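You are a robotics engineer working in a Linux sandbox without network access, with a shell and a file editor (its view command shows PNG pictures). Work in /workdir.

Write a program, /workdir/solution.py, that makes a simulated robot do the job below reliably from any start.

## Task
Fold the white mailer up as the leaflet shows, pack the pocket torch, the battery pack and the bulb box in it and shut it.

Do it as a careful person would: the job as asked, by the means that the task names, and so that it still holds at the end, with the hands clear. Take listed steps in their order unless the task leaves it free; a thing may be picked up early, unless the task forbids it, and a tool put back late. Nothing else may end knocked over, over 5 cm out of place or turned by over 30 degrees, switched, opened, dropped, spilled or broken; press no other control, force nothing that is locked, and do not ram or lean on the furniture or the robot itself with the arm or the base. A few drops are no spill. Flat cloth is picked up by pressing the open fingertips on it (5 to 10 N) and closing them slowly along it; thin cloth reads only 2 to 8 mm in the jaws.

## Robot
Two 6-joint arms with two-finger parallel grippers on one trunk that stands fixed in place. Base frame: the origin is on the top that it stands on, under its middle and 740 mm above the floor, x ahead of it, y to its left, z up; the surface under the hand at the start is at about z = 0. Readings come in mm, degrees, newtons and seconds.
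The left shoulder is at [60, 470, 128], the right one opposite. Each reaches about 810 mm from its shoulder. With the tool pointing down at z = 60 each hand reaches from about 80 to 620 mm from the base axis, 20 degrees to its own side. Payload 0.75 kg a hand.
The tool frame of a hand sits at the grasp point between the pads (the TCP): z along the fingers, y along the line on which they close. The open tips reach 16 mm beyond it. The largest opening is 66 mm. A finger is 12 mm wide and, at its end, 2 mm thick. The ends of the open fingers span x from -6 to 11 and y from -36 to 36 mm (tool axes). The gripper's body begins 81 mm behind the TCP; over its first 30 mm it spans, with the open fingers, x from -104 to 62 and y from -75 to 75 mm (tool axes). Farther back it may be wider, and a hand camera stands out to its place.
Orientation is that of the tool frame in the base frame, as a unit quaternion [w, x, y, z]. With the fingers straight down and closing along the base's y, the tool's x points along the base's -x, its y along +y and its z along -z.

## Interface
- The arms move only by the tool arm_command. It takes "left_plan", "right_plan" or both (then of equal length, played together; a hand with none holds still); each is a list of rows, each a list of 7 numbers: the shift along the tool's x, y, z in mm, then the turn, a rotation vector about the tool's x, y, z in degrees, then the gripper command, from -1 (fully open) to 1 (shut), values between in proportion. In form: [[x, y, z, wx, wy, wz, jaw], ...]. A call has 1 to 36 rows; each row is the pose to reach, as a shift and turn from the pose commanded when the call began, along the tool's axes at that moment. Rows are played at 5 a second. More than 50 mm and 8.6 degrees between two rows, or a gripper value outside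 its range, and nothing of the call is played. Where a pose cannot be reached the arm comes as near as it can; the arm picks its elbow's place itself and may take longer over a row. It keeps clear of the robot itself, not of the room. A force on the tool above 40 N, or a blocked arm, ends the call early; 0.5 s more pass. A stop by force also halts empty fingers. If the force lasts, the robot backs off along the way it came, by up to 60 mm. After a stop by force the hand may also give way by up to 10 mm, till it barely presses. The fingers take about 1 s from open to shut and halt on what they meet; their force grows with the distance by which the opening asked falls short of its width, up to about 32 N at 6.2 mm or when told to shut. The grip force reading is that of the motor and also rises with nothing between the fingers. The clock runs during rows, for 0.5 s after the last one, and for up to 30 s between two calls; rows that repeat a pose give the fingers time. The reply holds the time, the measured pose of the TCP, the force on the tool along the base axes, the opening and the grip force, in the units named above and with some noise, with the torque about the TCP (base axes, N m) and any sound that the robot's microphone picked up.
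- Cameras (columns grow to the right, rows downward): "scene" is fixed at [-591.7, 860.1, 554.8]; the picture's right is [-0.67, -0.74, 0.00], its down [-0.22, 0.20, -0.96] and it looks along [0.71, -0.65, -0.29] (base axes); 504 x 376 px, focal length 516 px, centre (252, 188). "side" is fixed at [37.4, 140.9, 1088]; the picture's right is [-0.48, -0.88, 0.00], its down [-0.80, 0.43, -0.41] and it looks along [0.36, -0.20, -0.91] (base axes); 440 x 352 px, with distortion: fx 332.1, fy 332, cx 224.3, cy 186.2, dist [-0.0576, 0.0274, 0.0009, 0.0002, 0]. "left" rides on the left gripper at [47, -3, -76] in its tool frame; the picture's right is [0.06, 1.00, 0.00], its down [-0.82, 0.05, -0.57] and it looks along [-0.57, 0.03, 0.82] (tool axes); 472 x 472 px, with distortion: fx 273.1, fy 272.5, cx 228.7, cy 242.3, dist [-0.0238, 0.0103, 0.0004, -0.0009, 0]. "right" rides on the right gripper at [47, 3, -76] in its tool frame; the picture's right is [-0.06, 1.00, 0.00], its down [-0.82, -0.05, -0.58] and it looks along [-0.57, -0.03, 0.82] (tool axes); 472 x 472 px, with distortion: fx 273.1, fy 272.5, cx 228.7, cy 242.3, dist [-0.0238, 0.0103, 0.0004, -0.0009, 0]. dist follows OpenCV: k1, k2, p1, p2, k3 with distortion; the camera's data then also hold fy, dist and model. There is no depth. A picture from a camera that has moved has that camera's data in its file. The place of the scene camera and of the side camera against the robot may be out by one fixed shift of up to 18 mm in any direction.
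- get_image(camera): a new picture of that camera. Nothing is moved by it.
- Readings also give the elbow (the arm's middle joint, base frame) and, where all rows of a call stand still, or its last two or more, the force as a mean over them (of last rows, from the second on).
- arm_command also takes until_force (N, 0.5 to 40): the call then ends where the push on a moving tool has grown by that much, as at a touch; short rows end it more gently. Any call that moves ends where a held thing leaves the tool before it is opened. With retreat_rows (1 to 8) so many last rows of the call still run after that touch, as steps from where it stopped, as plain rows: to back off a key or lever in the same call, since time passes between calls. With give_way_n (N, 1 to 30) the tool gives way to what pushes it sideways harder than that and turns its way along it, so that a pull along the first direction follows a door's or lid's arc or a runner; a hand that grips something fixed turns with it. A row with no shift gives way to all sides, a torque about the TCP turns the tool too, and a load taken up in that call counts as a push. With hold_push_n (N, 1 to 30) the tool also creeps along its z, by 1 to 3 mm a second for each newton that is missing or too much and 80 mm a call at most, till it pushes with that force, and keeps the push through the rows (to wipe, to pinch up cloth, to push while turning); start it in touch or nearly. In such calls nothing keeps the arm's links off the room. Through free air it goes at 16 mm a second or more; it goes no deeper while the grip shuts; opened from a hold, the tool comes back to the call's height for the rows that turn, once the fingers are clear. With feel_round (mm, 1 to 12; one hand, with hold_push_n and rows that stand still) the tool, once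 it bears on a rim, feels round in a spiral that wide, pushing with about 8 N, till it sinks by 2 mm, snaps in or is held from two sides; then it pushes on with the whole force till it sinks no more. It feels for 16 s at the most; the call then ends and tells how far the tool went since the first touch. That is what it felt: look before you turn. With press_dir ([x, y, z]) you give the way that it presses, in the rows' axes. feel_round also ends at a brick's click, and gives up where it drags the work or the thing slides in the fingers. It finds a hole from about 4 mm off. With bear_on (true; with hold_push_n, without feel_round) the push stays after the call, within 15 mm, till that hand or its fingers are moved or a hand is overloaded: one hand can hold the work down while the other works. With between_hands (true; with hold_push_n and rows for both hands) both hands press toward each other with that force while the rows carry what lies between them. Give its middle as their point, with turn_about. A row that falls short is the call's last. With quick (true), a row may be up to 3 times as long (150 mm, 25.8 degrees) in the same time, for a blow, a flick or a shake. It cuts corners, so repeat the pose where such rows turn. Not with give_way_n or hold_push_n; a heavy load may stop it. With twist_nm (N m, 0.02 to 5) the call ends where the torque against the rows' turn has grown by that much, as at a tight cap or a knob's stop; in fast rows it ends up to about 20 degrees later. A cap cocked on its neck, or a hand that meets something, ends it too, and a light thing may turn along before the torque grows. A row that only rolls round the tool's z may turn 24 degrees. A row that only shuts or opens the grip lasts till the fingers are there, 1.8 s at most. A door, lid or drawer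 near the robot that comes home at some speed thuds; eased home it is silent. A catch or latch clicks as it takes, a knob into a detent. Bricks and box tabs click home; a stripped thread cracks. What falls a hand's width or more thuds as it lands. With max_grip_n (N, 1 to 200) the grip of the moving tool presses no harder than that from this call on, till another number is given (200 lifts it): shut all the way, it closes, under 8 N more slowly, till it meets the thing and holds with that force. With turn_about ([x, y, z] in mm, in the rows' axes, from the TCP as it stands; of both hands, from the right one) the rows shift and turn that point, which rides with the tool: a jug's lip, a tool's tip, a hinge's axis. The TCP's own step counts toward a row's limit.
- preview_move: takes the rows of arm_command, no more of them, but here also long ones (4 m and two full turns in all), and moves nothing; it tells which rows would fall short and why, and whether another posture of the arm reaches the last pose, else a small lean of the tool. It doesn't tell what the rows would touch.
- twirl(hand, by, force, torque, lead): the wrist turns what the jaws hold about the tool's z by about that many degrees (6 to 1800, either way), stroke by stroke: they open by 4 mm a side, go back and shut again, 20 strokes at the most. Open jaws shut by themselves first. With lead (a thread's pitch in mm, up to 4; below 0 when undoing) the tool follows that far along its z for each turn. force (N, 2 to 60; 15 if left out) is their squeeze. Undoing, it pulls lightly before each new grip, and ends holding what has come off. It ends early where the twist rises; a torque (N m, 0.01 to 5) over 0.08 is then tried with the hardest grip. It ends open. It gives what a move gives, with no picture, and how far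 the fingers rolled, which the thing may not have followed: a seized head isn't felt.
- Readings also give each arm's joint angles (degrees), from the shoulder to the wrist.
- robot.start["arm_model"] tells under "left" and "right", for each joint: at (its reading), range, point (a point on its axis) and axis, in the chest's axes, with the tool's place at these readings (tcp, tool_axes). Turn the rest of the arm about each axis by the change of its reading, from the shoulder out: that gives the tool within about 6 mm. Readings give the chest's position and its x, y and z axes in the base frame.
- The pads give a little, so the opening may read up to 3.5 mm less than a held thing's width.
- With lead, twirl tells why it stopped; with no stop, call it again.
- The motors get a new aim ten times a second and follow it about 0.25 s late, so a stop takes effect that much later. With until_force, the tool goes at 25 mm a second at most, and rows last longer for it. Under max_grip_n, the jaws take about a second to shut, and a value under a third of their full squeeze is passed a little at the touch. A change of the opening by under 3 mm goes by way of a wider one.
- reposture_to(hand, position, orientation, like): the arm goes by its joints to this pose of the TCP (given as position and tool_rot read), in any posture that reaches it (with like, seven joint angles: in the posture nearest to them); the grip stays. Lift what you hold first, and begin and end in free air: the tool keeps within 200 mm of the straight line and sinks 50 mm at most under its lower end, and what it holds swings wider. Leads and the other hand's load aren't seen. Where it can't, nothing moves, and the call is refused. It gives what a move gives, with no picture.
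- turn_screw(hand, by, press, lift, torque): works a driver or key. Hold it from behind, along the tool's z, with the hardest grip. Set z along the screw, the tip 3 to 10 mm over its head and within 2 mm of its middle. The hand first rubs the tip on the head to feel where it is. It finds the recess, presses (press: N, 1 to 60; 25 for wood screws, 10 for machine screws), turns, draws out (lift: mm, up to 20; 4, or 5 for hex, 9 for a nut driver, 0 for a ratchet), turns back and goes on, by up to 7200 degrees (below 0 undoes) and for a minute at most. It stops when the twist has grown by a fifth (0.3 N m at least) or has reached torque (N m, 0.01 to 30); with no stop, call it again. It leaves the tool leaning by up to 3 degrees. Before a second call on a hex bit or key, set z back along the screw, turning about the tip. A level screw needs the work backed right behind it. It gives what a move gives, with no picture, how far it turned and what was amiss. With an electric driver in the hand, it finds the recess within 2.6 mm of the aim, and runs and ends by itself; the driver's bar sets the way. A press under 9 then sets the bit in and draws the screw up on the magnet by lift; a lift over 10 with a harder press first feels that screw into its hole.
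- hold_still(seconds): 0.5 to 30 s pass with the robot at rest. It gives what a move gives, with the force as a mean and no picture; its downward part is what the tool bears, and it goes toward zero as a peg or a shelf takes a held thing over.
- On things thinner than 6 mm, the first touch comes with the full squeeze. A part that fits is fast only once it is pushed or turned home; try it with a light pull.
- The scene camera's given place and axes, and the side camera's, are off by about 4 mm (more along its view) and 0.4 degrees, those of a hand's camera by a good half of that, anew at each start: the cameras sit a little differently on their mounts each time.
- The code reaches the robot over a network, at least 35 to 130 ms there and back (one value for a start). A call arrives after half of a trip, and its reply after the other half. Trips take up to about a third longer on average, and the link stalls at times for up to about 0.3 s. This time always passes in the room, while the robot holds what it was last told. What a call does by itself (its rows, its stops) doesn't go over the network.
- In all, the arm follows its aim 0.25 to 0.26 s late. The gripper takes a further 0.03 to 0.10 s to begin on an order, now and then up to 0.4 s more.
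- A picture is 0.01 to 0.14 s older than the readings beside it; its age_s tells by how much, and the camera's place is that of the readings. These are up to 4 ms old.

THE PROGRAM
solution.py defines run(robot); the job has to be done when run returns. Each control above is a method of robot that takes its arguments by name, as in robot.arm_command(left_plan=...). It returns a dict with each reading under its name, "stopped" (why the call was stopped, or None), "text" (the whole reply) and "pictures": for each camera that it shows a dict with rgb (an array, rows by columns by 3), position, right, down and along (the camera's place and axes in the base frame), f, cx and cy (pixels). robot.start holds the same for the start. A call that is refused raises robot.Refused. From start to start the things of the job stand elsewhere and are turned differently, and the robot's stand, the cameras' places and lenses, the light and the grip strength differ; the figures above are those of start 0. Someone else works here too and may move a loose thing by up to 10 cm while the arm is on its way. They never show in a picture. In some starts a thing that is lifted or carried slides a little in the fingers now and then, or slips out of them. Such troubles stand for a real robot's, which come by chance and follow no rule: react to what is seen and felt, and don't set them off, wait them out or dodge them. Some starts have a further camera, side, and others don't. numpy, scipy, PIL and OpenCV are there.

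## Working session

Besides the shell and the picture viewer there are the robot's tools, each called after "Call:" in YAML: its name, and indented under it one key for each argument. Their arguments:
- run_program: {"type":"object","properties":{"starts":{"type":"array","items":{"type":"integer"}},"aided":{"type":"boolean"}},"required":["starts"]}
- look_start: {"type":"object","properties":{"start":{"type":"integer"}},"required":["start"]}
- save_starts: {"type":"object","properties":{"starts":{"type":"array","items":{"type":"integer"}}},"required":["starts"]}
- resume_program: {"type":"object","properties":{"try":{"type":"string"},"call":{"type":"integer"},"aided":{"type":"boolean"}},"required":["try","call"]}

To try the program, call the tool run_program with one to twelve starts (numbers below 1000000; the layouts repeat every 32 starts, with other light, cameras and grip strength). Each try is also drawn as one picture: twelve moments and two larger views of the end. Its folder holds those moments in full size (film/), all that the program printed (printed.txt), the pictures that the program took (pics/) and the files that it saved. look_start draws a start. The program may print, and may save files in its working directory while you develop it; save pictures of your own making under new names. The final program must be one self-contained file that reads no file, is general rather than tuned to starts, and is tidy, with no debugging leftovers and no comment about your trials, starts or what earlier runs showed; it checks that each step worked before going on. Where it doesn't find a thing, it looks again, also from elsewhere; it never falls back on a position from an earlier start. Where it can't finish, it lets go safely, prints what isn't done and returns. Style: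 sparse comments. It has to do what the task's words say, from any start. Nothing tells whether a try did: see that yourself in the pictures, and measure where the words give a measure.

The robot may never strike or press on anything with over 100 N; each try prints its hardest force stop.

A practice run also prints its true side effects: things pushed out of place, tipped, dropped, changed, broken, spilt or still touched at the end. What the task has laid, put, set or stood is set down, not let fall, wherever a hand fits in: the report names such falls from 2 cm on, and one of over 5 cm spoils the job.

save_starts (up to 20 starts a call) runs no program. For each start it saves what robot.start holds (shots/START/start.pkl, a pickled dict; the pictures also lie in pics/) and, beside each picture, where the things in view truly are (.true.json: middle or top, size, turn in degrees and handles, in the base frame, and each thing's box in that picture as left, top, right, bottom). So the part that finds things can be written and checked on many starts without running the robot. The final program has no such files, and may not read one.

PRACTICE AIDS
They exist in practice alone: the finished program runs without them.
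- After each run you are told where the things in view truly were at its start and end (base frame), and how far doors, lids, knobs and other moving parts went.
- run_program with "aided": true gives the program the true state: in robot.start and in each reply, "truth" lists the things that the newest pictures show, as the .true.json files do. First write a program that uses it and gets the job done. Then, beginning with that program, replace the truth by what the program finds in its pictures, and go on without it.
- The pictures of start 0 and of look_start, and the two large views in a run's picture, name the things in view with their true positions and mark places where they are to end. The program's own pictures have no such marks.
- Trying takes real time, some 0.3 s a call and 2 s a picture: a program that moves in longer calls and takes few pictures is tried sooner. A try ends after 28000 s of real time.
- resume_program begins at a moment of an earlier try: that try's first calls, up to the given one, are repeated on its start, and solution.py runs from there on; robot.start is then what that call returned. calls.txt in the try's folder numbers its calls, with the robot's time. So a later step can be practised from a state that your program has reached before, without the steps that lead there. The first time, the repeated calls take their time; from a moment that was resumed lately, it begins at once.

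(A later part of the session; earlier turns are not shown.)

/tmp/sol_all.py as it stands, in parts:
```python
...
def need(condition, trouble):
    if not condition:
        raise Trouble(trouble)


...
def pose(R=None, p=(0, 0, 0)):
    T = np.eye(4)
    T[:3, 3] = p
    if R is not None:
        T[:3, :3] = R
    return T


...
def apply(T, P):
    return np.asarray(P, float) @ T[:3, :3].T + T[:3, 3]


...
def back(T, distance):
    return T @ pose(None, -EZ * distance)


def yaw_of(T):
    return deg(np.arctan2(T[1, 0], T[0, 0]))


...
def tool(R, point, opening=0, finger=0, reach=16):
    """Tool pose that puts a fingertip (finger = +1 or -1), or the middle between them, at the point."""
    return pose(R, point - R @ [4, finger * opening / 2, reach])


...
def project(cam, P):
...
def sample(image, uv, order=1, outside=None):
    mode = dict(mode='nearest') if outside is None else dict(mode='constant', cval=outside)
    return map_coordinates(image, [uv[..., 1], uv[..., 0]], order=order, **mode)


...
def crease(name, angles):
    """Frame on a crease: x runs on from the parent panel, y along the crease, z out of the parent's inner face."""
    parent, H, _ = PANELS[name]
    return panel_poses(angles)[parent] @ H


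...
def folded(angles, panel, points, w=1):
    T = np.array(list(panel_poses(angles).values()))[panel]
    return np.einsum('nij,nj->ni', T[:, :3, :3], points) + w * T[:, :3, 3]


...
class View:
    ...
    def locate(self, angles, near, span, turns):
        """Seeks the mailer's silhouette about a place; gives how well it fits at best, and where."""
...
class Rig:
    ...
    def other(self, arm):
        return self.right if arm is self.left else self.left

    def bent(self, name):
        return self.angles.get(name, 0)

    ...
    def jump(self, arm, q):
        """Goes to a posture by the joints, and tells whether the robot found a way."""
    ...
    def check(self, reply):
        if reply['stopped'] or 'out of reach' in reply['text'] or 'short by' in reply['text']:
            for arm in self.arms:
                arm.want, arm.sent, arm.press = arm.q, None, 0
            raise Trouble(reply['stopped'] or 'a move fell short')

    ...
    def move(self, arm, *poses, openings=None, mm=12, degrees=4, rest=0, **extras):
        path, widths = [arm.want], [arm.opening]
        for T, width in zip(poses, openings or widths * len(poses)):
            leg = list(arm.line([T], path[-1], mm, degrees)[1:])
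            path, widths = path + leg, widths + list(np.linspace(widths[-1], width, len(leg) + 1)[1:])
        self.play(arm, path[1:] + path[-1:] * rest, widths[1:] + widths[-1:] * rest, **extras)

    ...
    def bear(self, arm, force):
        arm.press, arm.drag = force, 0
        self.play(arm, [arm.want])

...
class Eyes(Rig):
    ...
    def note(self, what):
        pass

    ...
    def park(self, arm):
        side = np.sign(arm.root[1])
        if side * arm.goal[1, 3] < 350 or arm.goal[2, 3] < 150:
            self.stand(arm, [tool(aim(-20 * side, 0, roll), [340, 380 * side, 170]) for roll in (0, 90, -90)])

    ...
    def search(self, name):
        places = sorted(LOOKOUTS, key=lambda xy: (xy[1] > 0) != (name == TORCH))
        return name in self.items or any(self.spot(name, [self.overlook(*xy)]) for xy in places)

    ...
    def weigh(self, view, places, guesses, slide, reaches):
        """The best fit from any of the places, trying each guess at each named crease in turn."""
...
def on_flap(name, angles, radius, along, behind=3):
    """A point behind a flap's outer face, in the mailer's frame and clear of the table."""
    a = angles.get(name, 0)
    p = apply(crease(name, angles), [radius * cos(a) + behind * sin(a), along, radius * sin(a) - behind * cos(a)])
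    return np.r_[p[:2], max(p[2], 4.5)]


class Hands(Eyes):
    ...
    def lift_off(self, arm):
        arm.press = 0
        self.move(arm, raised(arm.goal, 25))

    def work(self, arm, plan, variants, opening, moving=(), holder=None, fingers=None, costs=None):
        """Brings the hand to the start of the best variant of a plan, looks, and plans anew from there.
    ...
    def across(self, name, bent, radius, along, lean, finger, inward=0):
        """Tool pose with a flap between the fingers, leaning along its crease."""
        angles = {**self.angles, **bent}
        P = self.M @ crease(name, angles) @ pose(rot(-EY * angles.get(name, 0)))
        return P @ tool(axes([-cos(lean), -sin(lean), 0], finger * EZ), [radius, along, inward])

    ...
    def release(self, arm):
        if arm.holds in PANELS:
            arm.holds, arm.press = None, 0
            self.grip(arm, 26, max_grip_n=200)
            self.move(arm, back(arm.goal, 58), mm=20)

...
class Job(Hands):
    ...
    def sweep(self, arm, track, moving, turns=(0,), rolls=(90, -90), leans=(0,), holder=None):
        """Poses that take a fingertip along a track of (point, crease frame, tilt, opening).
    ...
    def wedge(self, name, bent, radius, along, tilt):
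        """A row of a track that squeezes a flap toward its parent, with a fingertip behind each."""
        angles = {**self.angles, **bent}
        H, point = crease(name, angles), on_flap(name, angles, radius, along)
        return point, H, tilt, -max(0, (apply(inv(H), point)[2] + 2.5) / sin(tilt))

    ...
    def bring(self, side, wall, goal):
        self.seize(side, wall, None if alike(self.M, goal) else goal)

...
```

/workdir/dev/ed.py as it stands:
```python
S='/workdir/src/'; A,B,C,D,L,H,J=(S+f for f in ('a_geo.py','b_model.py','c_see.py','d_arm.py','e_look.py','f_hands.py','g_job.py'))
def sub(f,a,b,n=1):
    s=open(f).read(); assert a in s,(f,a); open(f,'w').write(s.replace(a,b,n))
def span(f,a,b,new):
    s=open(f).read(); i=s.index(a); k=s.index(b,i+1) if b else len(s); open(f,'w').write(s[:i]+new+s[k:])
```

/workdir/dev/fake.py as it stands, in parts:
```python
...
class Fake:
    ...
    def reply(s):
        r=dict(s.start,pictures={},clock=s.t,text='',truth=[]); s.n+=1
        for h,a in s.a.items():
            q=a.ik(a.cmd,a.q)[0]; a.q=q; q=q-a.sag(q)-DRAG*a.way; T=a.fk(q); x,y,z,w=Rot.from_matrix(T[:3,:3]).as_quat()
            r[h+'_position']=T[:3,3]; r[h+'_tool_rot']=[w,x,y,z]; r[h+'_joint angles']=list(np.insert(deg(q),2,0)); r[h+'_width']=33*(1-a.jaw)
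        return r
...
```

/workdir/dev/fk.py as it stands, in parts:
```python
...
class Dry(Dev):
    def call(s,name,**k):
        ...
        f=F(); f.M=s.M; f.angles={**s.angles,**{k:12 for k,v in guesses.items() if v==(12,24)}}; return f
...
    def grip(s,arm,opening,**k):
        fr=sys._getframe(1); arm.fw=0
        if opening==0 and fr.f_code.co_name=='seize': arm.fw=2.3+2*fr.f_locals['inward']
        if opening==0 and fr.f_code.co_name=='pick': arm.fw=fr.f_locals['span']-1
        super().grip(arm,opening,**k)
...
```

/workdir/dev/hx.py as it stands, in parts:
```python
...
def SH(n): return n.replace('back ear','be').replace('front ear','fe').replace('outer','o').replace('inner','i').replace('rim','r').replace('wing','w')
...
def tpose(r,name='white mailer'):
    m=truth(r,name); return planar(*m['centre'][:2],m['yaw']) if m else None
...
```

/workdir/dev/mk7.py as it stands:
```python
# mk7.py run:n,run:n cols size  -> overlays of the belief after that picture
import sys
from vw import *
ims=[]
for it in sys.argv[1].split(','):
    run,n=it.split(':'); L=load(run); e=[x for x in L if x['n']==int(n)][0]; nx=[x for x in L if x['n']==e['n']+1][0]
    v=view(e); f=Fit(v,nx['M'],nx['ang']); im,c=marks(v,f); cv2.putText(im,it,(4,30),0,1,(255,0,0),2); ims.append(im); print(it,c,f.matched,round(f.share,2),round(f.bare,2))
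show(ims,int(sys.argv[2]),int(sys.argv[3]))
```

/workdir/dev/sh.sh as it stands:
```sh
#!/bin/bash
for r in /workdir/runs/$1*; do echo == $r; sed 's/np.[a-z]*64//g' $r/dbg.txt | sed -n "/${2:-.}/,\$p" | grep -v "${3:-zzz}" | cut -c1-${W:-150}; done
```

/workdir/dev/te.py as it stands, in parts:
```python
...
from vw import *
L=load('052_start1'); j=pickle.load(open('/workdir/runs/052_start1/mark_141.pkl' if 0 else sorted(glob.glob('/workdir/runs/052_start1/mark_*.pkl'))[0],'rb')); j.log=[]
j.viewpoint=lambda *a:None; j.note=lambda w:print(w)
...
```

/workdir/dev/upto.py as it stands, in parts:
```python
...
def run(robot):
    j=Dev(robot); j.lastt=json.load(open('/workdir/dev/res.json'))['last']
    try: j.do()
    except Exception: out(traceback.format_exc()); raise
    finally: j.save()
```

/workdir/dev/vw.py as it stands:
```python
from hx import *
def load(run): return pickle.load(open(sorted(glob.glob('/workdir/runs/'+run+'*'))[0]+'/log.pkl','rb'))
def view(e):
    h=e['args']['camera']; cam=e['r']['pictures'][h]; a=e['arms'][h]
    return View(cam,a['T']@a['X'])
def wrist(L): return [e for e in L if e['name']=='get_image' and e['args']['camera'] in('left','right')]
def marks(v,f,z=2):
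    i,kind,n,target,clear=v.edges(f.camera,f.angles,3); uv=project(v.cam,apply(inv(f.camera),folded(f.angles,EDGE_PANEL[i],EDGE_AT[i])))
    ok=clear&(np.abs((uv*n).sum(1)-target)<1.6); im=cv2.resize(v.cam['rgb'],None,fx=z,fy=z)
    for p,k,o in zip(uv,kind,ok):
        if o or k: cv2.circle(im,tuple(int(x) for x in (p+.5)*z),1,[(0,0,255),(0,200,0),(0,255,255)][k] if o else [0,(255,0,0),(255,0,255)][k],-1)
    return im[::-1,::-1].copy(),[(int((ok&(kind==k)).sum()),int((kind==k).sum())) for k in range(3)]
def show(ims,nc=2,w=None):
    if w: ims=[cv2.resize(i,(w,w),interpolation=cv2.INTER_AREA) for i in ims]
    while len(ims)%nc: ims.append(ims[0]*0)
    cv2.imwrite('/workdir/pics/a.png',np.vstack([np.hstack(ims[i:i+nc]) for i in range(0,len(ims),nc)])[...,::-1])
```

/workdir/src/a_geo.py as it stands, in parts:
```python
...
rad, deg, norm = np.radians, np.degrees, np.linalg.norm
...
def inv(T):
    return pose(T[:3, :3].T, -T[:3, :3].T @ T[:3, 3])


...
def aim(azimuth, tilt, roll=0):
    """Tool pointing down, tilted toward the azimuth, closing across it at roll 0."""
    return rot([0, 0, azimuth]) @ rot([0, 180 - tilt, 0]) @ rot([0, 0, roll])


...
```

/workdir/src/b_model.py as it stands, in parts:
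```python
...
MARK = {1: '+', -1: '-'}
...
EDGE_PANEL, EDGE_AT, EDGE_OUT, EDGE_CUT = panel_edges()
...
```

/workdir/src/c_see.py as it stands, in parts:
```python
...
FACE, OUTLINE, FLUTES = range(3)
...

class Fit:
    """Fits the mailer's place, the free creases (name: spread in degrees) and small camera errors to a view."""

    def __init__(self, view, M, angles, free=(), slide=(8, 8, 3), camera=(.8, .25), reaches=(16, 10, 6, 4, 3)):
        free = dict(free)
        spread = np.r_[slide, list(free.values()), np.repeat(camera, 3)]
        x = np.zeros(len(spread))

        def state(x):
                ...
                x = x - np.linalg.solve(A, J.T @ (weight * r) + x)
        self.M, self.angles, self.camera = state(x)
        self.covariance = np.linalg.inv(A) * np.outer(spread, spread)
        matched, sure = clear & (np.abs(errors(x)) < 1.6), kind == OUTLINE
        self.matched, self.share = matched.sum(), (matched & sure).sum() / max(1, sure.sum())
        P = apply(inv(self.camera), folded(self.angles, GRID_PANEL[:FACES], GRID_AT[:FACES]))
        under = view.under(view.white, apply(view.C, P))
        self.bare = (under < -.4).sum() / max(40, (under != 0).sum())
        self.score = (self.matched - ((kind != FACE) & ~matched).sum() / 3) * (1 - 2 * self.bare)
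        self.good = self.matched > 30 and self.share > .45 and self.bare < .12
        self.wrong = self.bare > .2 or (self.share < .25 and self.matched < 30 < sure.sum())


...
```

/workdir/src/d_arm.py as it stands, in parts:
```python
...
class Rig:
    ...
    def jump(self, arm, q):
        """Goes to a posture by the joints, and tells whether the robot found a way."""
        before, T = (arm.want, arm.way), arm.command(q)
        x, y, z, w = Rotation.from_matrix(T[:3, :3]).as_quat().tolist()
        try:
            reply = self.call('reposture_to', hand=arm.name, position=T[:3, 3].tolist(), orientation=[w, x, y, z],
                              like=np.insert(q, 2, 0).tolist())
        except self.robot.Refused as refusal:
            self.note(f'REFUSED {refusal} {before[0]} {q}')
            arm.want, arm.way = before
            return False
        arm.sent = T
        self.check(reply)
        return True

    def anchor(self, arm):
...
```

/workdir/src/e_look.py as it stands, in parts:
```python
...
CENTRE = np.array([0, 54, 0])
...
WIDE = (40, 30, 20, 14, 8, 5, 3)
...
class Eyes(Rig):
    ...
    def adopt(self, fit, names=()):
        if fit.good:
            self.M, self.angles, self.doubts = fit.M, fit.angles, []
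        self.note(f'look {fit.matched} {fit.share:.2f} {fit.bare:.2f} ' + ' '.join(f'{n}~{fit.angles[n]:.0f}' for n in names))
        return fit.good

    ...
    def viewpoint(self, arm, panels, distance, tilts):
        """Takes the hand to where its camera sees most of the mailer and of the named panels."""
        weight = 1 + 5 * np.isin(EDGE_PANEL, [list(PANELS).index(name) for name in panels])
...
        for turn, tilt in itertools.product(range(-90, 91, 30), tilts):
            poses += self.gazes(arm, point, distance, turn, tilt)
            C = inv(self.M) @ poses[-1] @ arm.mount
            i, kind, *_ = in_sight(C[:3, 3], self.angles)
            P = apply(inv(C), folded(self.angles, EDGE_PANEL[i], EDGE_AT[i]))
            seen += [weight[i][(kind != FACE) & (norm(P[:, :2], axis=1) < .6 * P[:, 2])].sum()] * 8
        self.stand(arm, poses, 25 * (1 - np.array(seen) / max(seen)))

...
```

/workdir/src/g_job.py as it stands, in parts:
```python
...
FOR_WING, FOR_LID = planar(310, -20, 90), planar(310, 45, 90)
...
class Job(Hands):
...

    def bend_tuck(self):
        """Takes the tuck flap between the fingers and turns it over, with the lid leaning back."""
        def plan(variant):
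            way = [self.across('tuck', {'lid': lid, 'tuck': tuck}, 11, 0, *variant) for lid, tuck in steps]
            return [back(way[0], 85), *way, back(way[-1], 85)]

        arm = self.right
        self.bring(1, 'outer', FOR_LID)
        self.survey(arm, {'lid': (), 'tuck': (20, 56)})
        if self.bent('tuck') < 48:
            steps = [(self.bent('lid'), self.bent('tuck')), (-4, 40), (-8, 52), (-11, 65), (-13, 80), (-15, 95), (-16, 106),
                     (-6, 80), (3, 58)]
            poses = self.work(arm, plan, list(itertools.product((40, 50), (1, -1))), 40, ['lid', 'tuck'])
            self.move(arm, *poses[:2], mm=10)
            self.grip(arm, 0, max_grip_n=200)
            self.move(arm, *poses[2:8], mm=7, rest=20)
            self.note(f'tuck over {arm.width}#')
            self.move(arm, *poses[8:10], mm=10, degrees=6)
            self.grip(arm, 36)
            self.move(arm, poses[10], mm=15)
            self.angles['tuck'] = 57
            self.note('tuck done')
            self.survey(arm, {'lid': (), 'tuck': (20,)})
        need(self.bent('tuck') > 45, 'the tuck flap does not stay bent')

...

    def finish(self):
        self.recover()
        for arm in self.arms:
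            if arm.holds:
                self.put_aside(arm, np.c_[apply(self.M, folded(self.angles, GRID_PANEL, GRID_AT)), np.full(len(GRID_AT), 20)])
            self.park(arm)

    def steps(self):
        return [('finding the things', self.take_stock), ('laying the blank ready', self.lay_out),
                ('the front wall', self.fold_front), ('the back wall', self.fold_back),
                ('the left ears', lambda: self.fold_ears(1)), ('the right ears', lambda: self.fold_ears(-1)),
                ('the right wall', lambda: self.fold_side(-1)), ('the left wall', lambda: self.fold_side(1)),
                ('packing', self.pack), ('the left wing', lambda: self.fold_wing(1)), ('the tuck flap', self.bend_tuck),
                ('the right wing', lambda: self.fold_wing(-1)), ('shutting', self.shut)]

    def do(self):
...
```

View /workdir/pics/a.png

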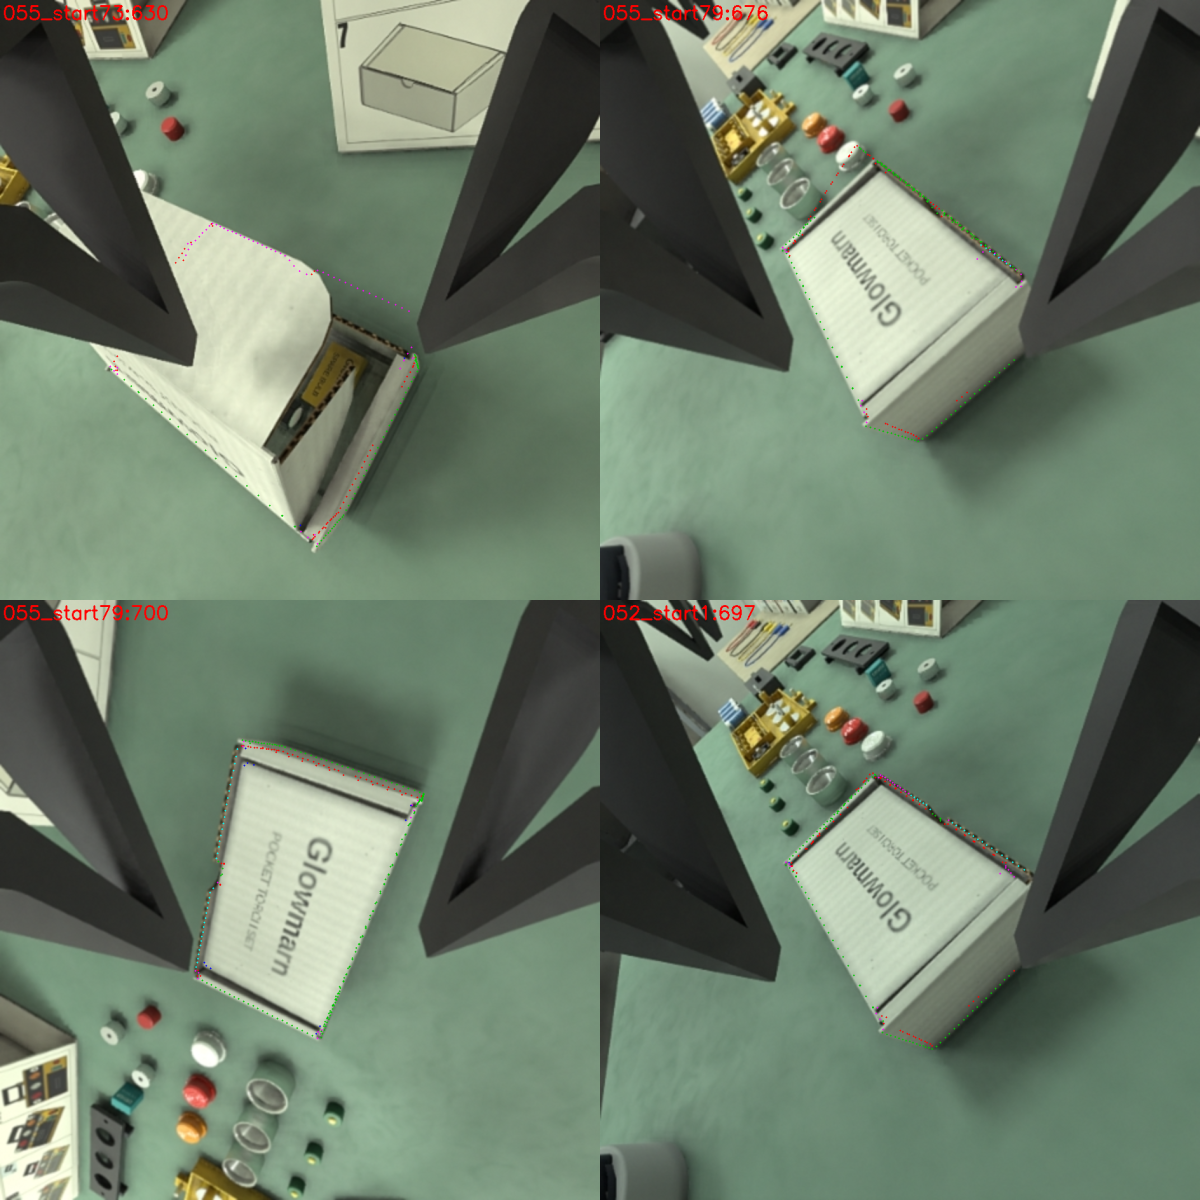

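```bash
cd /workdir/dev; cat > /tmp/e.py <<'EOF'
import sys; sys.path.insert(0,'/workdir/dev')
from ed import *
sub(C,"""        self.score = (self.matched - ((kind != FACE) & ~matched).sum() / 3) * (1 - 2 * self.bare)
""","""        uv = project(view.cam, apply(inv(self.camera), folded(self.angles, EDGE_PANEL[i], EDGE_AT[i])))
        rivals = (cdist(uv, uv) < 5) & matched & (kind == kind[:, None]) & (EDGE_PANEL[i] != EDGE_PANEL[i, None])
        shared = 1 + np.array([len(set(EDGE_PANEL[i[row]])) for row in rivals]) * DEDUP
        self.score = ((matched / shared).sum() - ((kind != FACE) & ~matched).sum() * MISS) * (1 - 2 * self.bare)
""")
sub(C,"class Fit:","DEDUP, MISS = 1, 1 / 3\n\n\nclass Fit:")
EOF
python3 /tmp/e.py
cat > tf.py <<'EOF'
from vw import *
import sys,sol
G={'front':(20,55,88),'back':(35,70,88),'lid':(),'tuck':(20,56),'wing':(0,50,95),'ear':(0,45,85),'inner':(12,24),'outer':(0,55),'rim':(0,55)}
cfgs=eval(sys.argv[1]); tot=np.zeros((len(cfgs),3))
j=pickle.load(open(sorted(glob.glob('/workdir/runs/052_start1/mark_*.pkl'))[0],'rb')); j.log=[]
for run in sys.argv[2:]:
    L={e['n']:e for e in load(run)}
    for line in open(glob.glob(f'/workdir/runs/{run}*/dbg.txt')[0]):
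        w=line.split()
        if len(w)<2 or w[1]!='look' or '~' not in line: continue
        e=L[int(w[0])]; names=[x.strip() for x in re.findall(r'([a-z][a-z +-]*)~',line.split(':')[0][8:].replace('look',''))]
        if tpose(e['r']) is None or any(k in names[0] for k in ('inner',)) or (len(names)==1 and names[0] in('front','tuck')) : continue
        g={n:G['ear' if 'ear' in n else n.strip('+-')] for n in names}
        if 'lid' in g and (e['ta']['lid']>20): g['lid']=(0,30,50,65)
        if len(names)>2 or names==['front','back']: g.update({k:() for k in('front','back') if k in g and e['ang'].get(k,0)>70})
        j.M,j.angles=e['M'],dict(e['ang']); v=view(e); o=''; bad=False
        P=v.locate(j.angles,j.M,130,range(-36,37,6))[1]
        for k,(sol.DEDUP,sol.MISS) in enumerate(cfgs):
            f=j.weigh(v,(j.M,P),g,(20,20,8),WIDE); d=inv(f.M)@tpose(e['r']); er={n:f.angles[n]-e['ta'][n] for n in names}
            m=max(map(abs,er.values())); tot[k]+=[1,m>6,m>15]; bad|=m>6
            o+=f" | {f.score:3.0f} {int(f.good)} {S([*d[:2,3],yaw_of(d)]):9} {S(er.values()):14}"
        if bad: print(run[-7:],e['n'],','.join(map(SH,names)),o,flush=True)
print(tot)
EOF
export OMP_NUM_THREADS=1 OPENBLAS_NUM_THREADS=1; C='[(0,1/3),(1,1/3),(1,.7)]'; timeout 560 python3 tf.py "$C" 055_start73 055_start79 052_start1 > /tmp/a.txt 2>&1 & timeout 560 python3 tf.py "$C" 055_start72 055_start76 052_start9 > /tmp/b.txt 2>&1; wait; cat /tmp/a.txt /tmp/b.txt
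```

```text
start73 511 lid,w+  |  68 1 (-1,0,0)  (10,4)         |  37 1 (-1,0,0)  (10,4)         |  11 1 (-1,0,0)  (10,4)        
start73 531 lid,tuck  |  87 1 (0,0,0)   (7,-3)         |  46 1 (0,0,0)   (7,-2)         |  14 1 (0,0,0)   (7,-3)        
start73 576 lid,tuck  | 183 1 (-1,0,0)  (0,-36)        | 129 1 (-1,0,0)  (0,-36)        | 100 1 (-1,0,0)  (0,-36)       
start73 600 lid,tuck  | 254 1 (-1,0,0)  (1,-2)         |  43 0 (11,125,8) (-5,-47)       |  97 0 (11,125,8) (-5,-47)      
start73 630 front,back,lid  |  69 1 (1,1,0)   (-20,-1,63)    |  31 1 (1,1,0)   (-20,-1,63)    |  -5 0 (7,66,-8) (0,1,62)      
start79 676 front,back,lid  | 165 1 (1,6,1)   (-1,1,-19)     |  87 1 (1,7,1)   (0,1,-8)       |  48 1 (1,7,1)   (0,1,-8)      
start79 683 lid,tuck  | 227 1 (1,6,0)   (-9,-8)        | 108 1 (1,6,0)   (-9,-8)        |  63 1 (1,6,0)   (-9,-8)       
_start1 266 back,tuck  | 258 1 (1,-4,1)  (0,-1)         | 221 1 (1,-4,1)  (0,34)         | 170 1 (1,-4,1)  (0,0)         
_start1 697 front,back,lid  | 151 1 (0,-3,0)  (-1,1,-9)      |  87 1 (0,-3,0)  (-1,1,-9)      |  48 1 (0,-3,0)  (-1,1,-9)     
[[70.  7.  3.]
 [70.  9.  4.]
 [70.  8.  3.]]
start72 523 lid,w+  |  43 0 (0,1,0)   (-20,37)       |  19 0 (-3,76,4) (-19,90)       |  43 0 (-3,76,4) (-19,90)      
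start72 525 lid,w+  |  86 1 (2,0,0)   (-8,90)        |  41 1 (2,0,0)   (-8,90)        |  44 0 (-9,95,4) (-24,-5)      
start72 544 lid,tuck  |  83 1 (4,0,0)   (-20,8)        |  37 1 (4,0,0)   (-20,8)        |   4 1 (4,0,0)   (-20,8)       
start72 569 lid,tuck  |  64 1 (3,-3,1)  (-16,-3)       |  25 1 (3,-3,1)  (-16,-3)       | -19 1 (3,-3,1)  (-16,-3)      
start72 586 lid,tuck  | 126 1 (3,-3,0)  (-9,-45)       |  76 1 (3,-3,0)  (-9,-45)       |  47 1 (3,-3,0)  (-9,-45)      
start72 588 lid,w-  | 131 1 (3,-3,0)  (-9,7)         |  82 1 (3,-3,0)  (-9,7)         |  60 1 (3,-3,0)  (-9,7)        
start72 606 lid,w-  |  72 1 (2,-4,0)  (-9,-2)        |  41 1 (2,-4,0)  (-9,-2)        |  25 1 (2,-4,0)  (-9,-2)       
start72 653 lid,tuck  | 113 1 (2,-5,-1) (6,-2)         |  64 1 (2,-5,-1) (6,-2)         |  46 1 (2,-5,-1) (6,-2)        
start76 644 lid,tuck  | 131 1 (1,5,0)   (-6,-7)        |  92 1 (1,5,0)   (-6,-7)        |  76 1 (1,5,0)   (-6,-7)       
start76 703 front,back,lid  | 158 1 (1,4,0)   (-2,1,-7)      |  60 1 (1,4,0)   (-2,1,-7)      |  44 1 (1,4,0)   (-2,1,-7)     
_start9 201 back,lid,tuck  |  22 0 (2,13,-1) (1,15,44)      |   3 0 (2,13,-1) (1,15,44)      | -35 0 (2,13,-1) (1,15,44)     
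_start9 204 back,lid,tuck  | 339 1 (0,-2,0)  (17,1,-4)      | 277 1 (0,-2,0)  (17,1,-4)      | 159 1 (0,-2,0)  (17,1,-4)     
_start9 207 back,lid,tuck  | 289 1 (1,-1,0)  (17,-2,-2)     | 226 1 (1,-1,0)  (17,-2,-2)     | 114 1 (0,-1,0)  (16,3,12)     
_start9 412 lid  | 173 1 (-1,0,0)  (-8)           | 121 1 (-1,0,0)  (-8)           |  96 1 (-1,0,0)  (-8)          
_start9 454 lid  | 126 1 (-2,1,0)  (-7)           |  80 1 (-2,1,0)  (-7)           |  52 1 (-2,1,0)  (-7)          
_start9 476 lid  | 107 1 (-2,0,0)  (-9)           |  71 1 (-2,0,0)  (-9)           |  43 1 (-2,0,0)  (-9)          
_start9 512 lid  | 179 1 (-1,2,0)  (-9)           | 136 1 (-1,1,0)  (-9)           | 107 1 (-1,2,0)  (-9)          
_start9 519 lid  | 189 1 (-1,1,0)  (-8)           | 141 1 (-1,1,0)  (-8)           | 112 1 (-1,1,0)  (-8)          
_start9 525 lid  | 205 1 (-1,2,0)  (-8)           | 146 1 (-1,2,0)  (-8)           | 122 1 (-1,2,0)  (-8)          
_start9 531 lid  | 144 1 (-1,1,0)  (-8)           |  89 1 (-1,1,0)  (-8)           |  63 1 (-1,1,0)  (-8)          
[[67. 20.  8.]
 [67. 20.  8.]
 [67. 20.  8.]]
```

```bash
cd /workdir/dev; W=170 sh sh.sh 055_start72 'STEP the left wing' 'shut [0-9]' | head -60; python3 mk7.py 055_start72:523,055_start72:525,055_start72:544,055_start72:569,055_start73:511,055_start73:576 3 480
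```

```text
== /workdir/runs/055_start72
495 STEP the left wing: M(3,-2,-1) r(-5,-5,182) e(0,-2,-1) F(7,-8,1) clock 787
497 look 205 0.79 0.01 : M(3,-5,-1)
497 work [30  1] cost 1: M(3,-5,-1)
502 look 64 0.52 0.02 : M(2,-3,0)
504 seized 8.7: M(2,-3,0) r(-85,-18,43) e(0,0,-1) F(4,-5,-1)
506 carried: M(2,-3,0) t1 r(-85,-17,45) e(0,1,0) F(-7,7,0)
508 look 195 0.87 0.02 lid~0 wing+~1: M(-1,-4,0) t1
509 work [ 0 90 15] cost 6: M(-1,-4,0)
514 look 66 0.72 0.00 : M(2,-7,0)
515 wing over: front=86 lid=13 w+=7 M(-3,-11,-1) l(35,53,118) e(2,-4,1) F(5,4,1)
519 wing done: back=91 w+=5 M(1,-14,-3) l(124,70,135) e(-1,-1,2) F(-5,-2,-3)
523 look 100 0.47 0.14 lid~-1 wing+~42: lid=20 tuck=24 M(6,-6,-1)
525 look 143 0.56 0.09 lid~2 wing+~95: lid=10 tuck=11 M(3,-1,0)
525 STEP the tuck flap: M(3,-1,0) l(81,-68,238) e(1,-2,1) F(-1,0,-3) clock 840
531 look 145 0.58 0.03 : M(2,2,0)
531 work [-30  -1] cost 9: M(2,2,0)
538 look 67 0.54 0.05 : M(2,1,0)
540 seized 8.4: M(0,1,-1) l(84,-16,42) e(-1,2,-3) F(-7,-6,0)
542 carried: M(-1,-1,0) l(84,-18,42) e(-1,0,-3) F(-7,-7,0)
544 look 120 0.59 0.04 lid~-9 tuck~4: M(4,-2,0)
544 work [40 -1] cost 6: M(4,-2,0)
549 look 37 0.22 0.24 : lid=5 tuck=8 M(5,-3,0)
550 TROUBLE the mailer is not where it was: M(5,-3,0) r(-55,107,235) e(0,-1,0) F(5,-3,3)
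553 STEP the tuck flap: i+=99 M(4,-3,0) r(-55,107,235) e(-1,-1,-1) F(4,-2,1) clock 879
560 look 198 0.62 0.01 : M(1,-3,0)
560 work [-30  -1] cost 5: M(1,-3,0)
565 look 59 0.57 0.05 : M(1,-3,0)
567 seized 8.5: M(1,-3,0) l(85,-17,44) e(0,1,0) F(-4,-5,-1)
569 look 104 0.46 0.01 lid~-11 tuck~4: M(4,-5,1)
569 work [40  1] cost 6: M(4,-5,1)
575 look 105 0.36 0.12 : M(4,-5,1)
580 tuck over 0.2: back=84 tuck=116 M(5,-5,0) t1 r(0,82,185) e(0,-10,26) F(-1,-2,17)
583 tuck done: lid=8 tuck=65 M(4,-4,1) t1 r(-55,8,210) e(-1,-3,-2) F(0,1,-3)
586 look 153 0.66 0.01 lid~-1 tuck~57: M(4,-5,0) t1
586 STEP the right wing: M(4,-5,0) t1 r(-31,-105,145) e(-1,-3,2) F(-5,7,-1) clock 936
588 look 152 0.72 0.01 lid~-1 wing-~7: M(4,-5,0) t1
589 work [  0 -90 -15] cost 8: M(4,-6,-1) t1
596 look 65 0.81 0.00 : M(3,-8,0) t1
597 wing over: lid=10 tuck=58 w-=6 M(6,-12,1) r(-35,56,116) e(-1,-1,-2) F(-6,5,2)
601 wing done: back=91 lid=8 w-=2 M(4,-11,2) r(-125,70,132) e(0,-1,0) F(4,-2,-2)
606 look 89 0.69 0.01 lid~0 wing-~1: M(2,-7,0)
607 TROUBLE a wing does not stay folded: M(2,-7,0) r(-80,-72,143) e(-1,-3,-1) F(1,-1,2)
611 STEP the right wing: M(2,-7,0) r(-123,-63,174) e(0,-2,-1) F(4,-5,0) clock 982
616 look 169 0.53 0.17 : M(2,-7,0)
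618 look 297 0.72 0.01 : M(0,0,0)
618 work [-42  -1] cost 6: M(0,0,0)
624 look 49 0.37 0.09 : M(0,0,0)
626 seized 8.6: M(0,-1,0) l(84,-17,50) e(-1,1,6) F(-4,-5,4)
629 look 116 0.99 0.00 lid~12 wing-~2: M(1,-6,-1)
630 work [  0 -90 -15] cost 4: M(1,-6,-1)
637 look 120 0.87 0.00 : M(1,-6,-1)
638 wing over: lid=6 r-=84 w-=166 M(0,-7,0) r(-36,37,114) e(-2,-2,-1) F(-4,3,1)
642 wing done: i-=96 w-=95 M(1,-7,-1) r(-124,49,134) e(1,0,1) F(4,-1,-2)
647 look 129 0.68 0.00 lid~10 wing-~96: M(2,-6,-1)
647 STEP shutting: M(2,-6,-1) r(-52,106,132) e(0,1,-1) F(-6,2,-1) clock 1043
653 look 131 0.74 0.00 lid~11 tuck~57: M(2,-6,-1)
653 work [ 0 90 45] cost 2: M(2,-6,-1)
659 look 171 0.68 0.00 : M(1,-6,-1)
678 above 2.0: M(3,4,-2) r(0,-44,62) e(3,-1,9) F(1,-1,12)
055_start72:523 [(0, 2), (74, 154), (26, 51)] 100 0.49 0.13
055_start72:525 [(1, 7), (114, 204), (29, 61)] 144 0.56 0.09
055_start72:544 [(0, 8), (96, 173), (18, 42)] 113 0.55 0.03
055_start72:569 [(1, 37), (90, 188), (16, 39)] 105 0.47 0.01
055_start73:511 [(1, 2), (67, 148), (18, 26)] 85 0.46 0.03
055_start73:576 [(3, 8), (151, 221), (60, 82)] 212 0.68 0.01
```

View /workdir/pics/a.png

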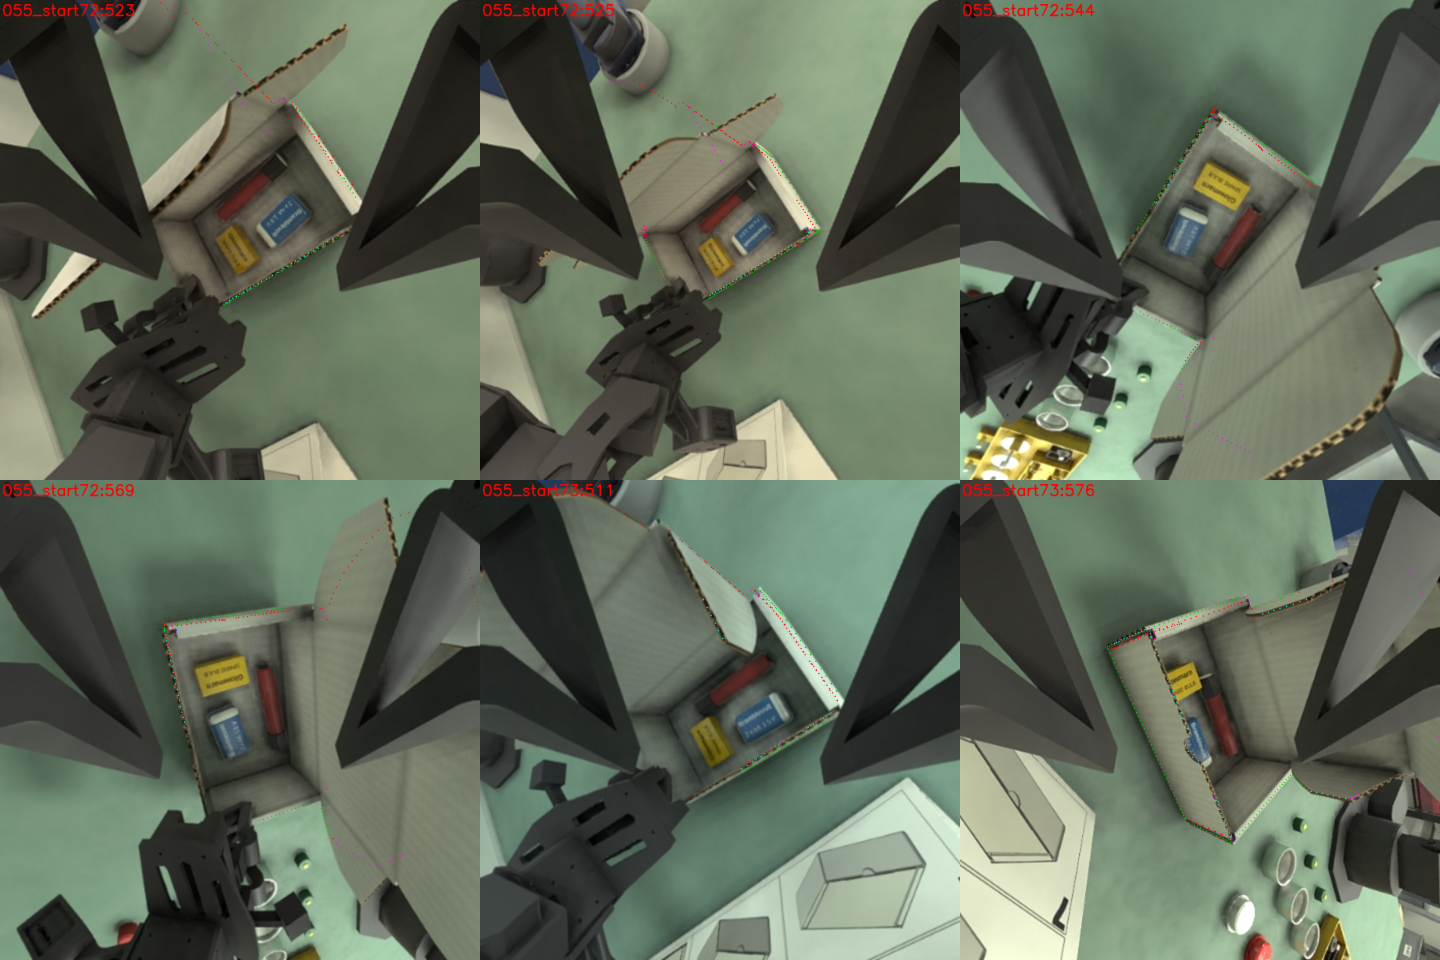

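```bash
cd /workdir/dev; cat > /tmp/e.py <<'EOF'
import sys; sys.path.insert(0,'/workdir/dev')
from ed import *
sub(C,"DEDUP, MISS = 1, 1 / 3\n\n\n","")
span(C,"        uv = project(view.cam, apply(inv(self.camera), folded(self.angles, EDGE_PANEL[i]","        self.good =",
"""        uv = project(view.cam, apply(inv(self.camera), folded(self.angles, EDGE_PANEL[i], EDGE_AT[i])))
        self.stray = (sample(view.white, (uv + 9 * n)[sure], 0, 0) > .3).sum() / max(1, sure.sum())
        self.score = (self.matched - ((kind != FACE) & ~matched).sum() / 3) * (1 - 2 * self.bare)
""")
# calls that end because a pushed flap slid out of the fingers
sub(D,"""        arm.sent = T
        self.check(reply)
        return True
""","""        if self.let_slip(arm, reply):
            return self.jump(arm, q)
        arm.sent = T
        self.check(reply)
        return True

    def let_slip(self, arm, reply):
        \"\"\"Whether the call ended only because a flap that was being pushed slid out of the fingers.\"\"\"
        return not arm.holds and 'left the tool' in (reply['stopped'] or '')
""")
sub(D,"""            slipped = re.search(r'row (\\d+).*left the tool', reply['stopped'] or '')
            if slipped and not arm.holds:
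                done += max(1, int(slipped[1]) - 1)
""","""            if self.let_slip(arm, reply):
                row = re.search(r'row (\\d+)', reply['stopped'])
                done += max(1, int(row[1]) - 1) if row else 36
""")
sub(L,"""        point, poses, seen = apply(self.M, (0, 0, 25) if self.bent('back') > 45 else CENTRE), [], []
""","""        middle = CENTRE if self.bent('back') < 45 else (0, 25, 125) if 'lid' in panels and self.bent('lid') < 72 else (0, 0, 25)
        point, poses, seen = apply(self.M, middle), [], []
""")
sub(L,"{fit.bare:.2f} ' +","{fit.bare:.2f} {fit.stray:.2f} ' +")
span(J,"    def bend_tuck","    def finish",'''    def twist(self, arm, name, steps, radius, along, leans, rest):
        """Takes a flap between the fingers and turns it through the steps (lid, flap); the last two ease it back."""
        def plan(variant):
            way = [self.across(name, {'lid': lid, name: flap}, radius, along, *variant) for lid, flap in steps]
            return [back(way[0], 85), *way, back(way[-1], 85)]

        steps = [(self.bent('lid'), self.bent(name)), *steps]
        poses = self.work(arm, plan, list(itertools.product(leans, (1, -1))), 46, [name] + ['lid'] * (name == 'tuck'))
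        self.move(arm, *poses[:2], mm=10)
        self.grip(arm, 0, max_grip_n=200)
        self.move(arm, *poses[2:-3], mm=7, rest=rest)
        self.note(f'{name} twisted {arm.width}#')
        self.move(arm, *poses[-3:-1], mm=10, degrees=6)
        self.grip(arm, 36)
        self.move(arm, poses[-1], mm=15)
        self.angles[name] = steps[-1][1]
        self.note(f'{name} left')

    def bend_tuck(self):
        self.bring(1, 'outer', FOR_LID)
        self.survey(self.right, {'lid': (14,), 'tuck': (20, 56)})
        if self.bent('tuck') < 48:
            steps = [(-4, 40), (-8, 52), (-11, 65), (-13, 80), (-15, 95), (-16, 106), (-6, 80), (3, 58)]
            self.twist(self.right, 'tuck', steps, 11, 0, (40, 50), 20)
            self.survey(self.right, {'lid': (14,), 'tuck': (20,)})
        need(self.bent('tuck') > 45, 'the tuck flap does not stay bent')

    def start_wing(self, side):
        """Bends a wing half way; pushing on a flat one would only tip the lid."""
        arm, name = self.hands[side], 'wing' + MARK[side]
        self.bring(-side, 'outer', FOR_WING if side > 0 else FOR_LID)
        self.bear(self.other(arm), 8)
        self.survey(arm, {'lid': (14,), name: (0, 45, 95)})
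        if self.bent(name) < 25:
            steps = [(self.bent('lid'), a) for a in (25, 45, 65, 84, 64, 42)]
            self.twist(arm, name, steps, 15, 56 * side, side * np.array([20, 35, 50]), 8)
            self.survey(arm, {'lid': (14,), name: (0,)})
        need(self.bent(name) > 25, 'a wing does not stay bent')

    def fold_wing(self, side):
        """Squeezes a wing onto the lid between the fingers."""
        arm, name = self.hands[side], 'wing' + MARK[side]
        self.start_wing(side)
        if self.bent(name) < 88:
            first = min(60, self.bent(name)) - 20
            track = [self.wedge(name, {name: a}, 43, 55 * side, min(120, 180 - a / 2))
                     for a in (first, *np.linspace(first, 100, 5), 120, 140, 160, 168)]
            track[0] = (track[0][0] + track[0][1][:3, :3] @ [45, 0, -25], *track[0][1:])
            poses, openings = self.sweep(arm, track, [name], leans=side * np.array([15, 30, 42])), [abs(r[3]) for r in track]
            self.move(arm, *poses[1:], openings=openings[1:], mm=7)
            self.note('wing over')
            self.call('hold_still', seconds=5)
            self.move(arm, *poses[-2:3:-1], openings=openings[-2:3:-1], mm=15)
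            self.move(arm, back(poses[4], 60), mm=15)
            self.angles[name] = 95
            self.note('wing done#')
            self.survey(arm, {'lid': (14,), name: (0, 50)})
        need(self.bent(name) > 84, 'a wing does not stay folded')

    def prop(self, arm):
        """Stands the open fingers against the back wall, so that the mailer cannot slide away."""
        def plan(variant):
            T = self.M @ tool(aim(-90, *variant), [0, 58, 24])
            return [back(T, 45), T]

        self.move(arm, *self.work(arm, plan, list(itertools.product((45, 55, 65), (0, 180))), 66), mm=6)
        self.note('propped')

    def shut(self):
        """Squeezes the tuck flap toward the lid, steers it in behind the front wall and presses the lid down."""
        arm = self.right
        self.release(self.left)
        self.park(self.left)
        self.survey(arm, {'lid': (0, 15, 30, 50), 'tuck': ()})
        self.prop(self.left)
        start, tuck = self.bent('lid'), self.bent('tuck')
        steps = [(start, tuck, 116), (start, tuck, 116), (3, 80, 120), (8, 100, 124), (20, 112, 124),
                 *[(lid, 118, 124) for lid in (30, 40, 50, 58, 64, 69)]] if start < 72 else []
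        track = [self.wedge('tuck', {'lid': max(lid, start), 'tuck': tuck}, 33, 0, tilt) for lid, tuck, tilt in steps]
        for lid, tilt in ((72, 126), (77, 138), (83, 150), (90, 165), (93, 168)):
            angles = {**self.angles, 'lid': lid}
            track.append((on_flap('lid', angles, 67, 0, 2.5), crease('tuck', angles), tilt, 62))
        track[0] = (track[0][0] + track[0][1][:3, :3] @ [28, 0, -35], *track[0][1:])
        poses, lag = self.sweep(arm, track, ['lid', 'tuck', 'wing+', 'wing-'], leans=(0, 15, 30, 45)), np.zeros(3)
        for i in range(1, len(poses)):
            self.move(arm, pose(None, lag) @ poses[i], openings=[abs(track[i][3])], mm=7, degrees=3)
            if 2 < i < len(poses) - 2:
                lag += .7 * (poses[i] - arm.at)[:3, 3]
                lag *= min(1, 14 / (norm(lag) + .01))
            self.note(f'shut {i} w{arm.width}' + '#' * (i in (7, 10)))
        self.bear(arm, 8)
        self.call('hold_still', seconds=10)
        above = (arm.at - poses[-1])[2, 3]
        self.note(f'above {above:.1f}')
        self.lift_off(arm)
        self.angles.update(lid=90, tuck=90)
        self.move(self.left, back(self.left.goal, 45))
        self.park(self.left)
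        self.note('shut done#')
        fit = Fit(self.survey(arm, tilts=(42,)), self.M, self.angles)
        need(above < 12 and fit.stray < .08, 'the lid does not stay shut')

''')
sub(J,"""('the left wing', lambda: self.fold_wing(1)), ('the tuck flap', self.bend_tuck),
                ('the right wing', lambda: self.fold_wing(-1)), ('shutting', self.shut)]""",
"""('the left wing', lambda: self.fold_wing(1)),
                ('starting the right wing', lambda: self.start_wing(-1)), ('the tuck flap', self.bend_tuck),
                ('the right wing', lambda: self.fold_wing(-1)), ('shutting', self.shut)]""")
EOF
python3 /tmp/e.py; sed -i "s/find=lambda \*a:\[(0,s.M)\]/find=lambda *a:[(0,s.M)]/" fk.py; cat fk.py; cat sum.sh
```

```text
import sys,importlib,json,traceback
from hx import *
import hx
class Fake:
    class Refused(Exception): pass
    def __init__(s,n):
        s.start=pickle.load(open(f'/workdir/shots/{n}/start.pkl','rb')); s.t=0
        s.T={t['name']:t for c in ('scene','side') for t in json.load(open(f'/workdir/shots/{n}/pics/000_{c}.true.json'))['things']}
class F: good=True; wrong=False; matched=share=bare=0
class Dry(Dev):
    def call(s,name,**k):
        f=s.robot; s.n+=1
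        if name=='arm_command': f.t+=.6+.2*len(k.get('left_plan',k.get('right_plan')))
        if name=='reposture_to': f.t+=2
        if name=='hold_still': f.t+=k['seconds']
        s.clock=f.t
        for h in ('left','right'):
            if h+'_plan' in k or k.get('hand')==h: s.last=h
        for a in s.arms: a.q=a.want; a.width=max(a.opening,getattr(a,'fw',0))
        if s.last:
            a=getattr(s,s.last); m=s.other(a); c=s.clearance(a,[a.q],m.spheres(m.q,'all'),None)[0]
            if c<0: out('   close',s.n,a.name,round(c),s.tag)
        s.clicks=2
        r=dict(text='',stopped=None,clock=f.t); s.log.append(dict(r=r)); return r
    def picture(s,arm): s.n+=1; return View(s.robot.start['pictures']['side'],camera_pose(s.robot.start['pictures']['side']))
    def find_mailer(s):
        m=s.robot.T['white mailer']; s.M=planar(*m['centre'][:2],m['yaw']); s.overlook(*np.clip(apply(s.M,CENTRE)[:2],(200,-330),(420,200)))
        s.real={k:pose(rot(EZ*s.robot.T[k]['yaw']),s.robot.T[k]['centre']) for k in ITEMS}
    def calibrate(s):
        for arm in s.arms[::-1]:
            target=apply(s.M,CENTRE); n=0
            target += unit((arm.root - target) * [1, 1, 0]) * np.interp(norm(arm.root - target), (320, 420, 520, 650), (-100, 0, 0, 130))
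            s.park(s.other(arm))
            for tilt, roll, reach in ((12, 0, 260), (15, 70, 220), (25, 140, 230), (25, -140, 230), (15, -70, 220)):
                turns = [aim(s.bearing(arm, target), tilt + more, roll) for more in (0, 12, -20, -35)]
                try: s.stand(arm, [pose(R, target - R @ apply(arm.mount, EZ * (reach + far))) for R in turns for far in (0, 30)]); n+=1
                except Trouble: continue
            if n<5: out('  CAL only',n,arm.name)
    def spot(s,name,views,limit=.3): s.items[name]=s.real[name]; return True
    def put_aside(s,arm,k):
        n=arm.holds; super().put_aside(arm,k); s.real[n]=s.items[n]
    def seek(s,name): return s.items.setdefault(name,s.real[name])
    def look(s,arm): s.n+=1
    def weigh(s,view,places,guesses,slide,reaches):
        f=F(); f.M=s.M; f.angles={**s.angles,**{k:12 for k,v in guesses.items() if v==(12,24)}}; return f
    def survey(s,arm,guesses=None,tilts=(12,27,42)): s.viewpoint(arm,guesses or {},260,tilts); s.n+=1; s.doubts=[]; return type('V',(),dict(find=lambda *a:[(0,s.M)]))()
    def grip(s,arm,opening,**k):
        fr=sys._getframe(1); arm.fw=0
        if opening==0 and fr.f_code.co_name=='seize': arm.fw=2.3+2*fr.f_locals['inward']
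        if opening==0 and fr.f_code.co_name=='pick': arm.fw=fr.f_locals['span']-1
        super().grip(arm,opening,**k)
    def fold_front(s):
        if os.environ.get('SHORT'): raise SystemError
        super().fold_front()
    def recover(s):
        if s.tag.startswith('TROUBLE'): raise SystemError
        super().recover()
def one(n,mute):
    f=Fake(n); t=time.time(); j=Dry(f); j.marks=False; j.quiet=mute
    try: j.do()
    except SystemError: pass
    except Exception: traceback.print_exc()
    out('start',n,'time',round(f.t),'calls',j.n,'cpu',round(time.time()-t))
if __name__=='__main__':
    os.chdir('/tmp'); out=hx.out=lambda *a:print(*a,flush=True)
    for n in eval(sys.argv[1]): one(n,tuple(sys.argv[2].split(',')) if len(sys.argv)>2 else None)
awk '/^start/{print $2": "s" t"$4; s=""} /STEP lay/{on=1} /^start|STEP pack/{on=0} on&&/item/{s=s" "substr($3,1,3)$5} on&&/slid/{s=s" slid"} /cost/{c=$0; sub(/.*cost /,"",c); if (c+0>'${1:-20}') s=s" COST"c$1} /TROUBLE|close|Error|CAL/{s=s" "$0}' /tmp/d.txt | cut -c1-220
```

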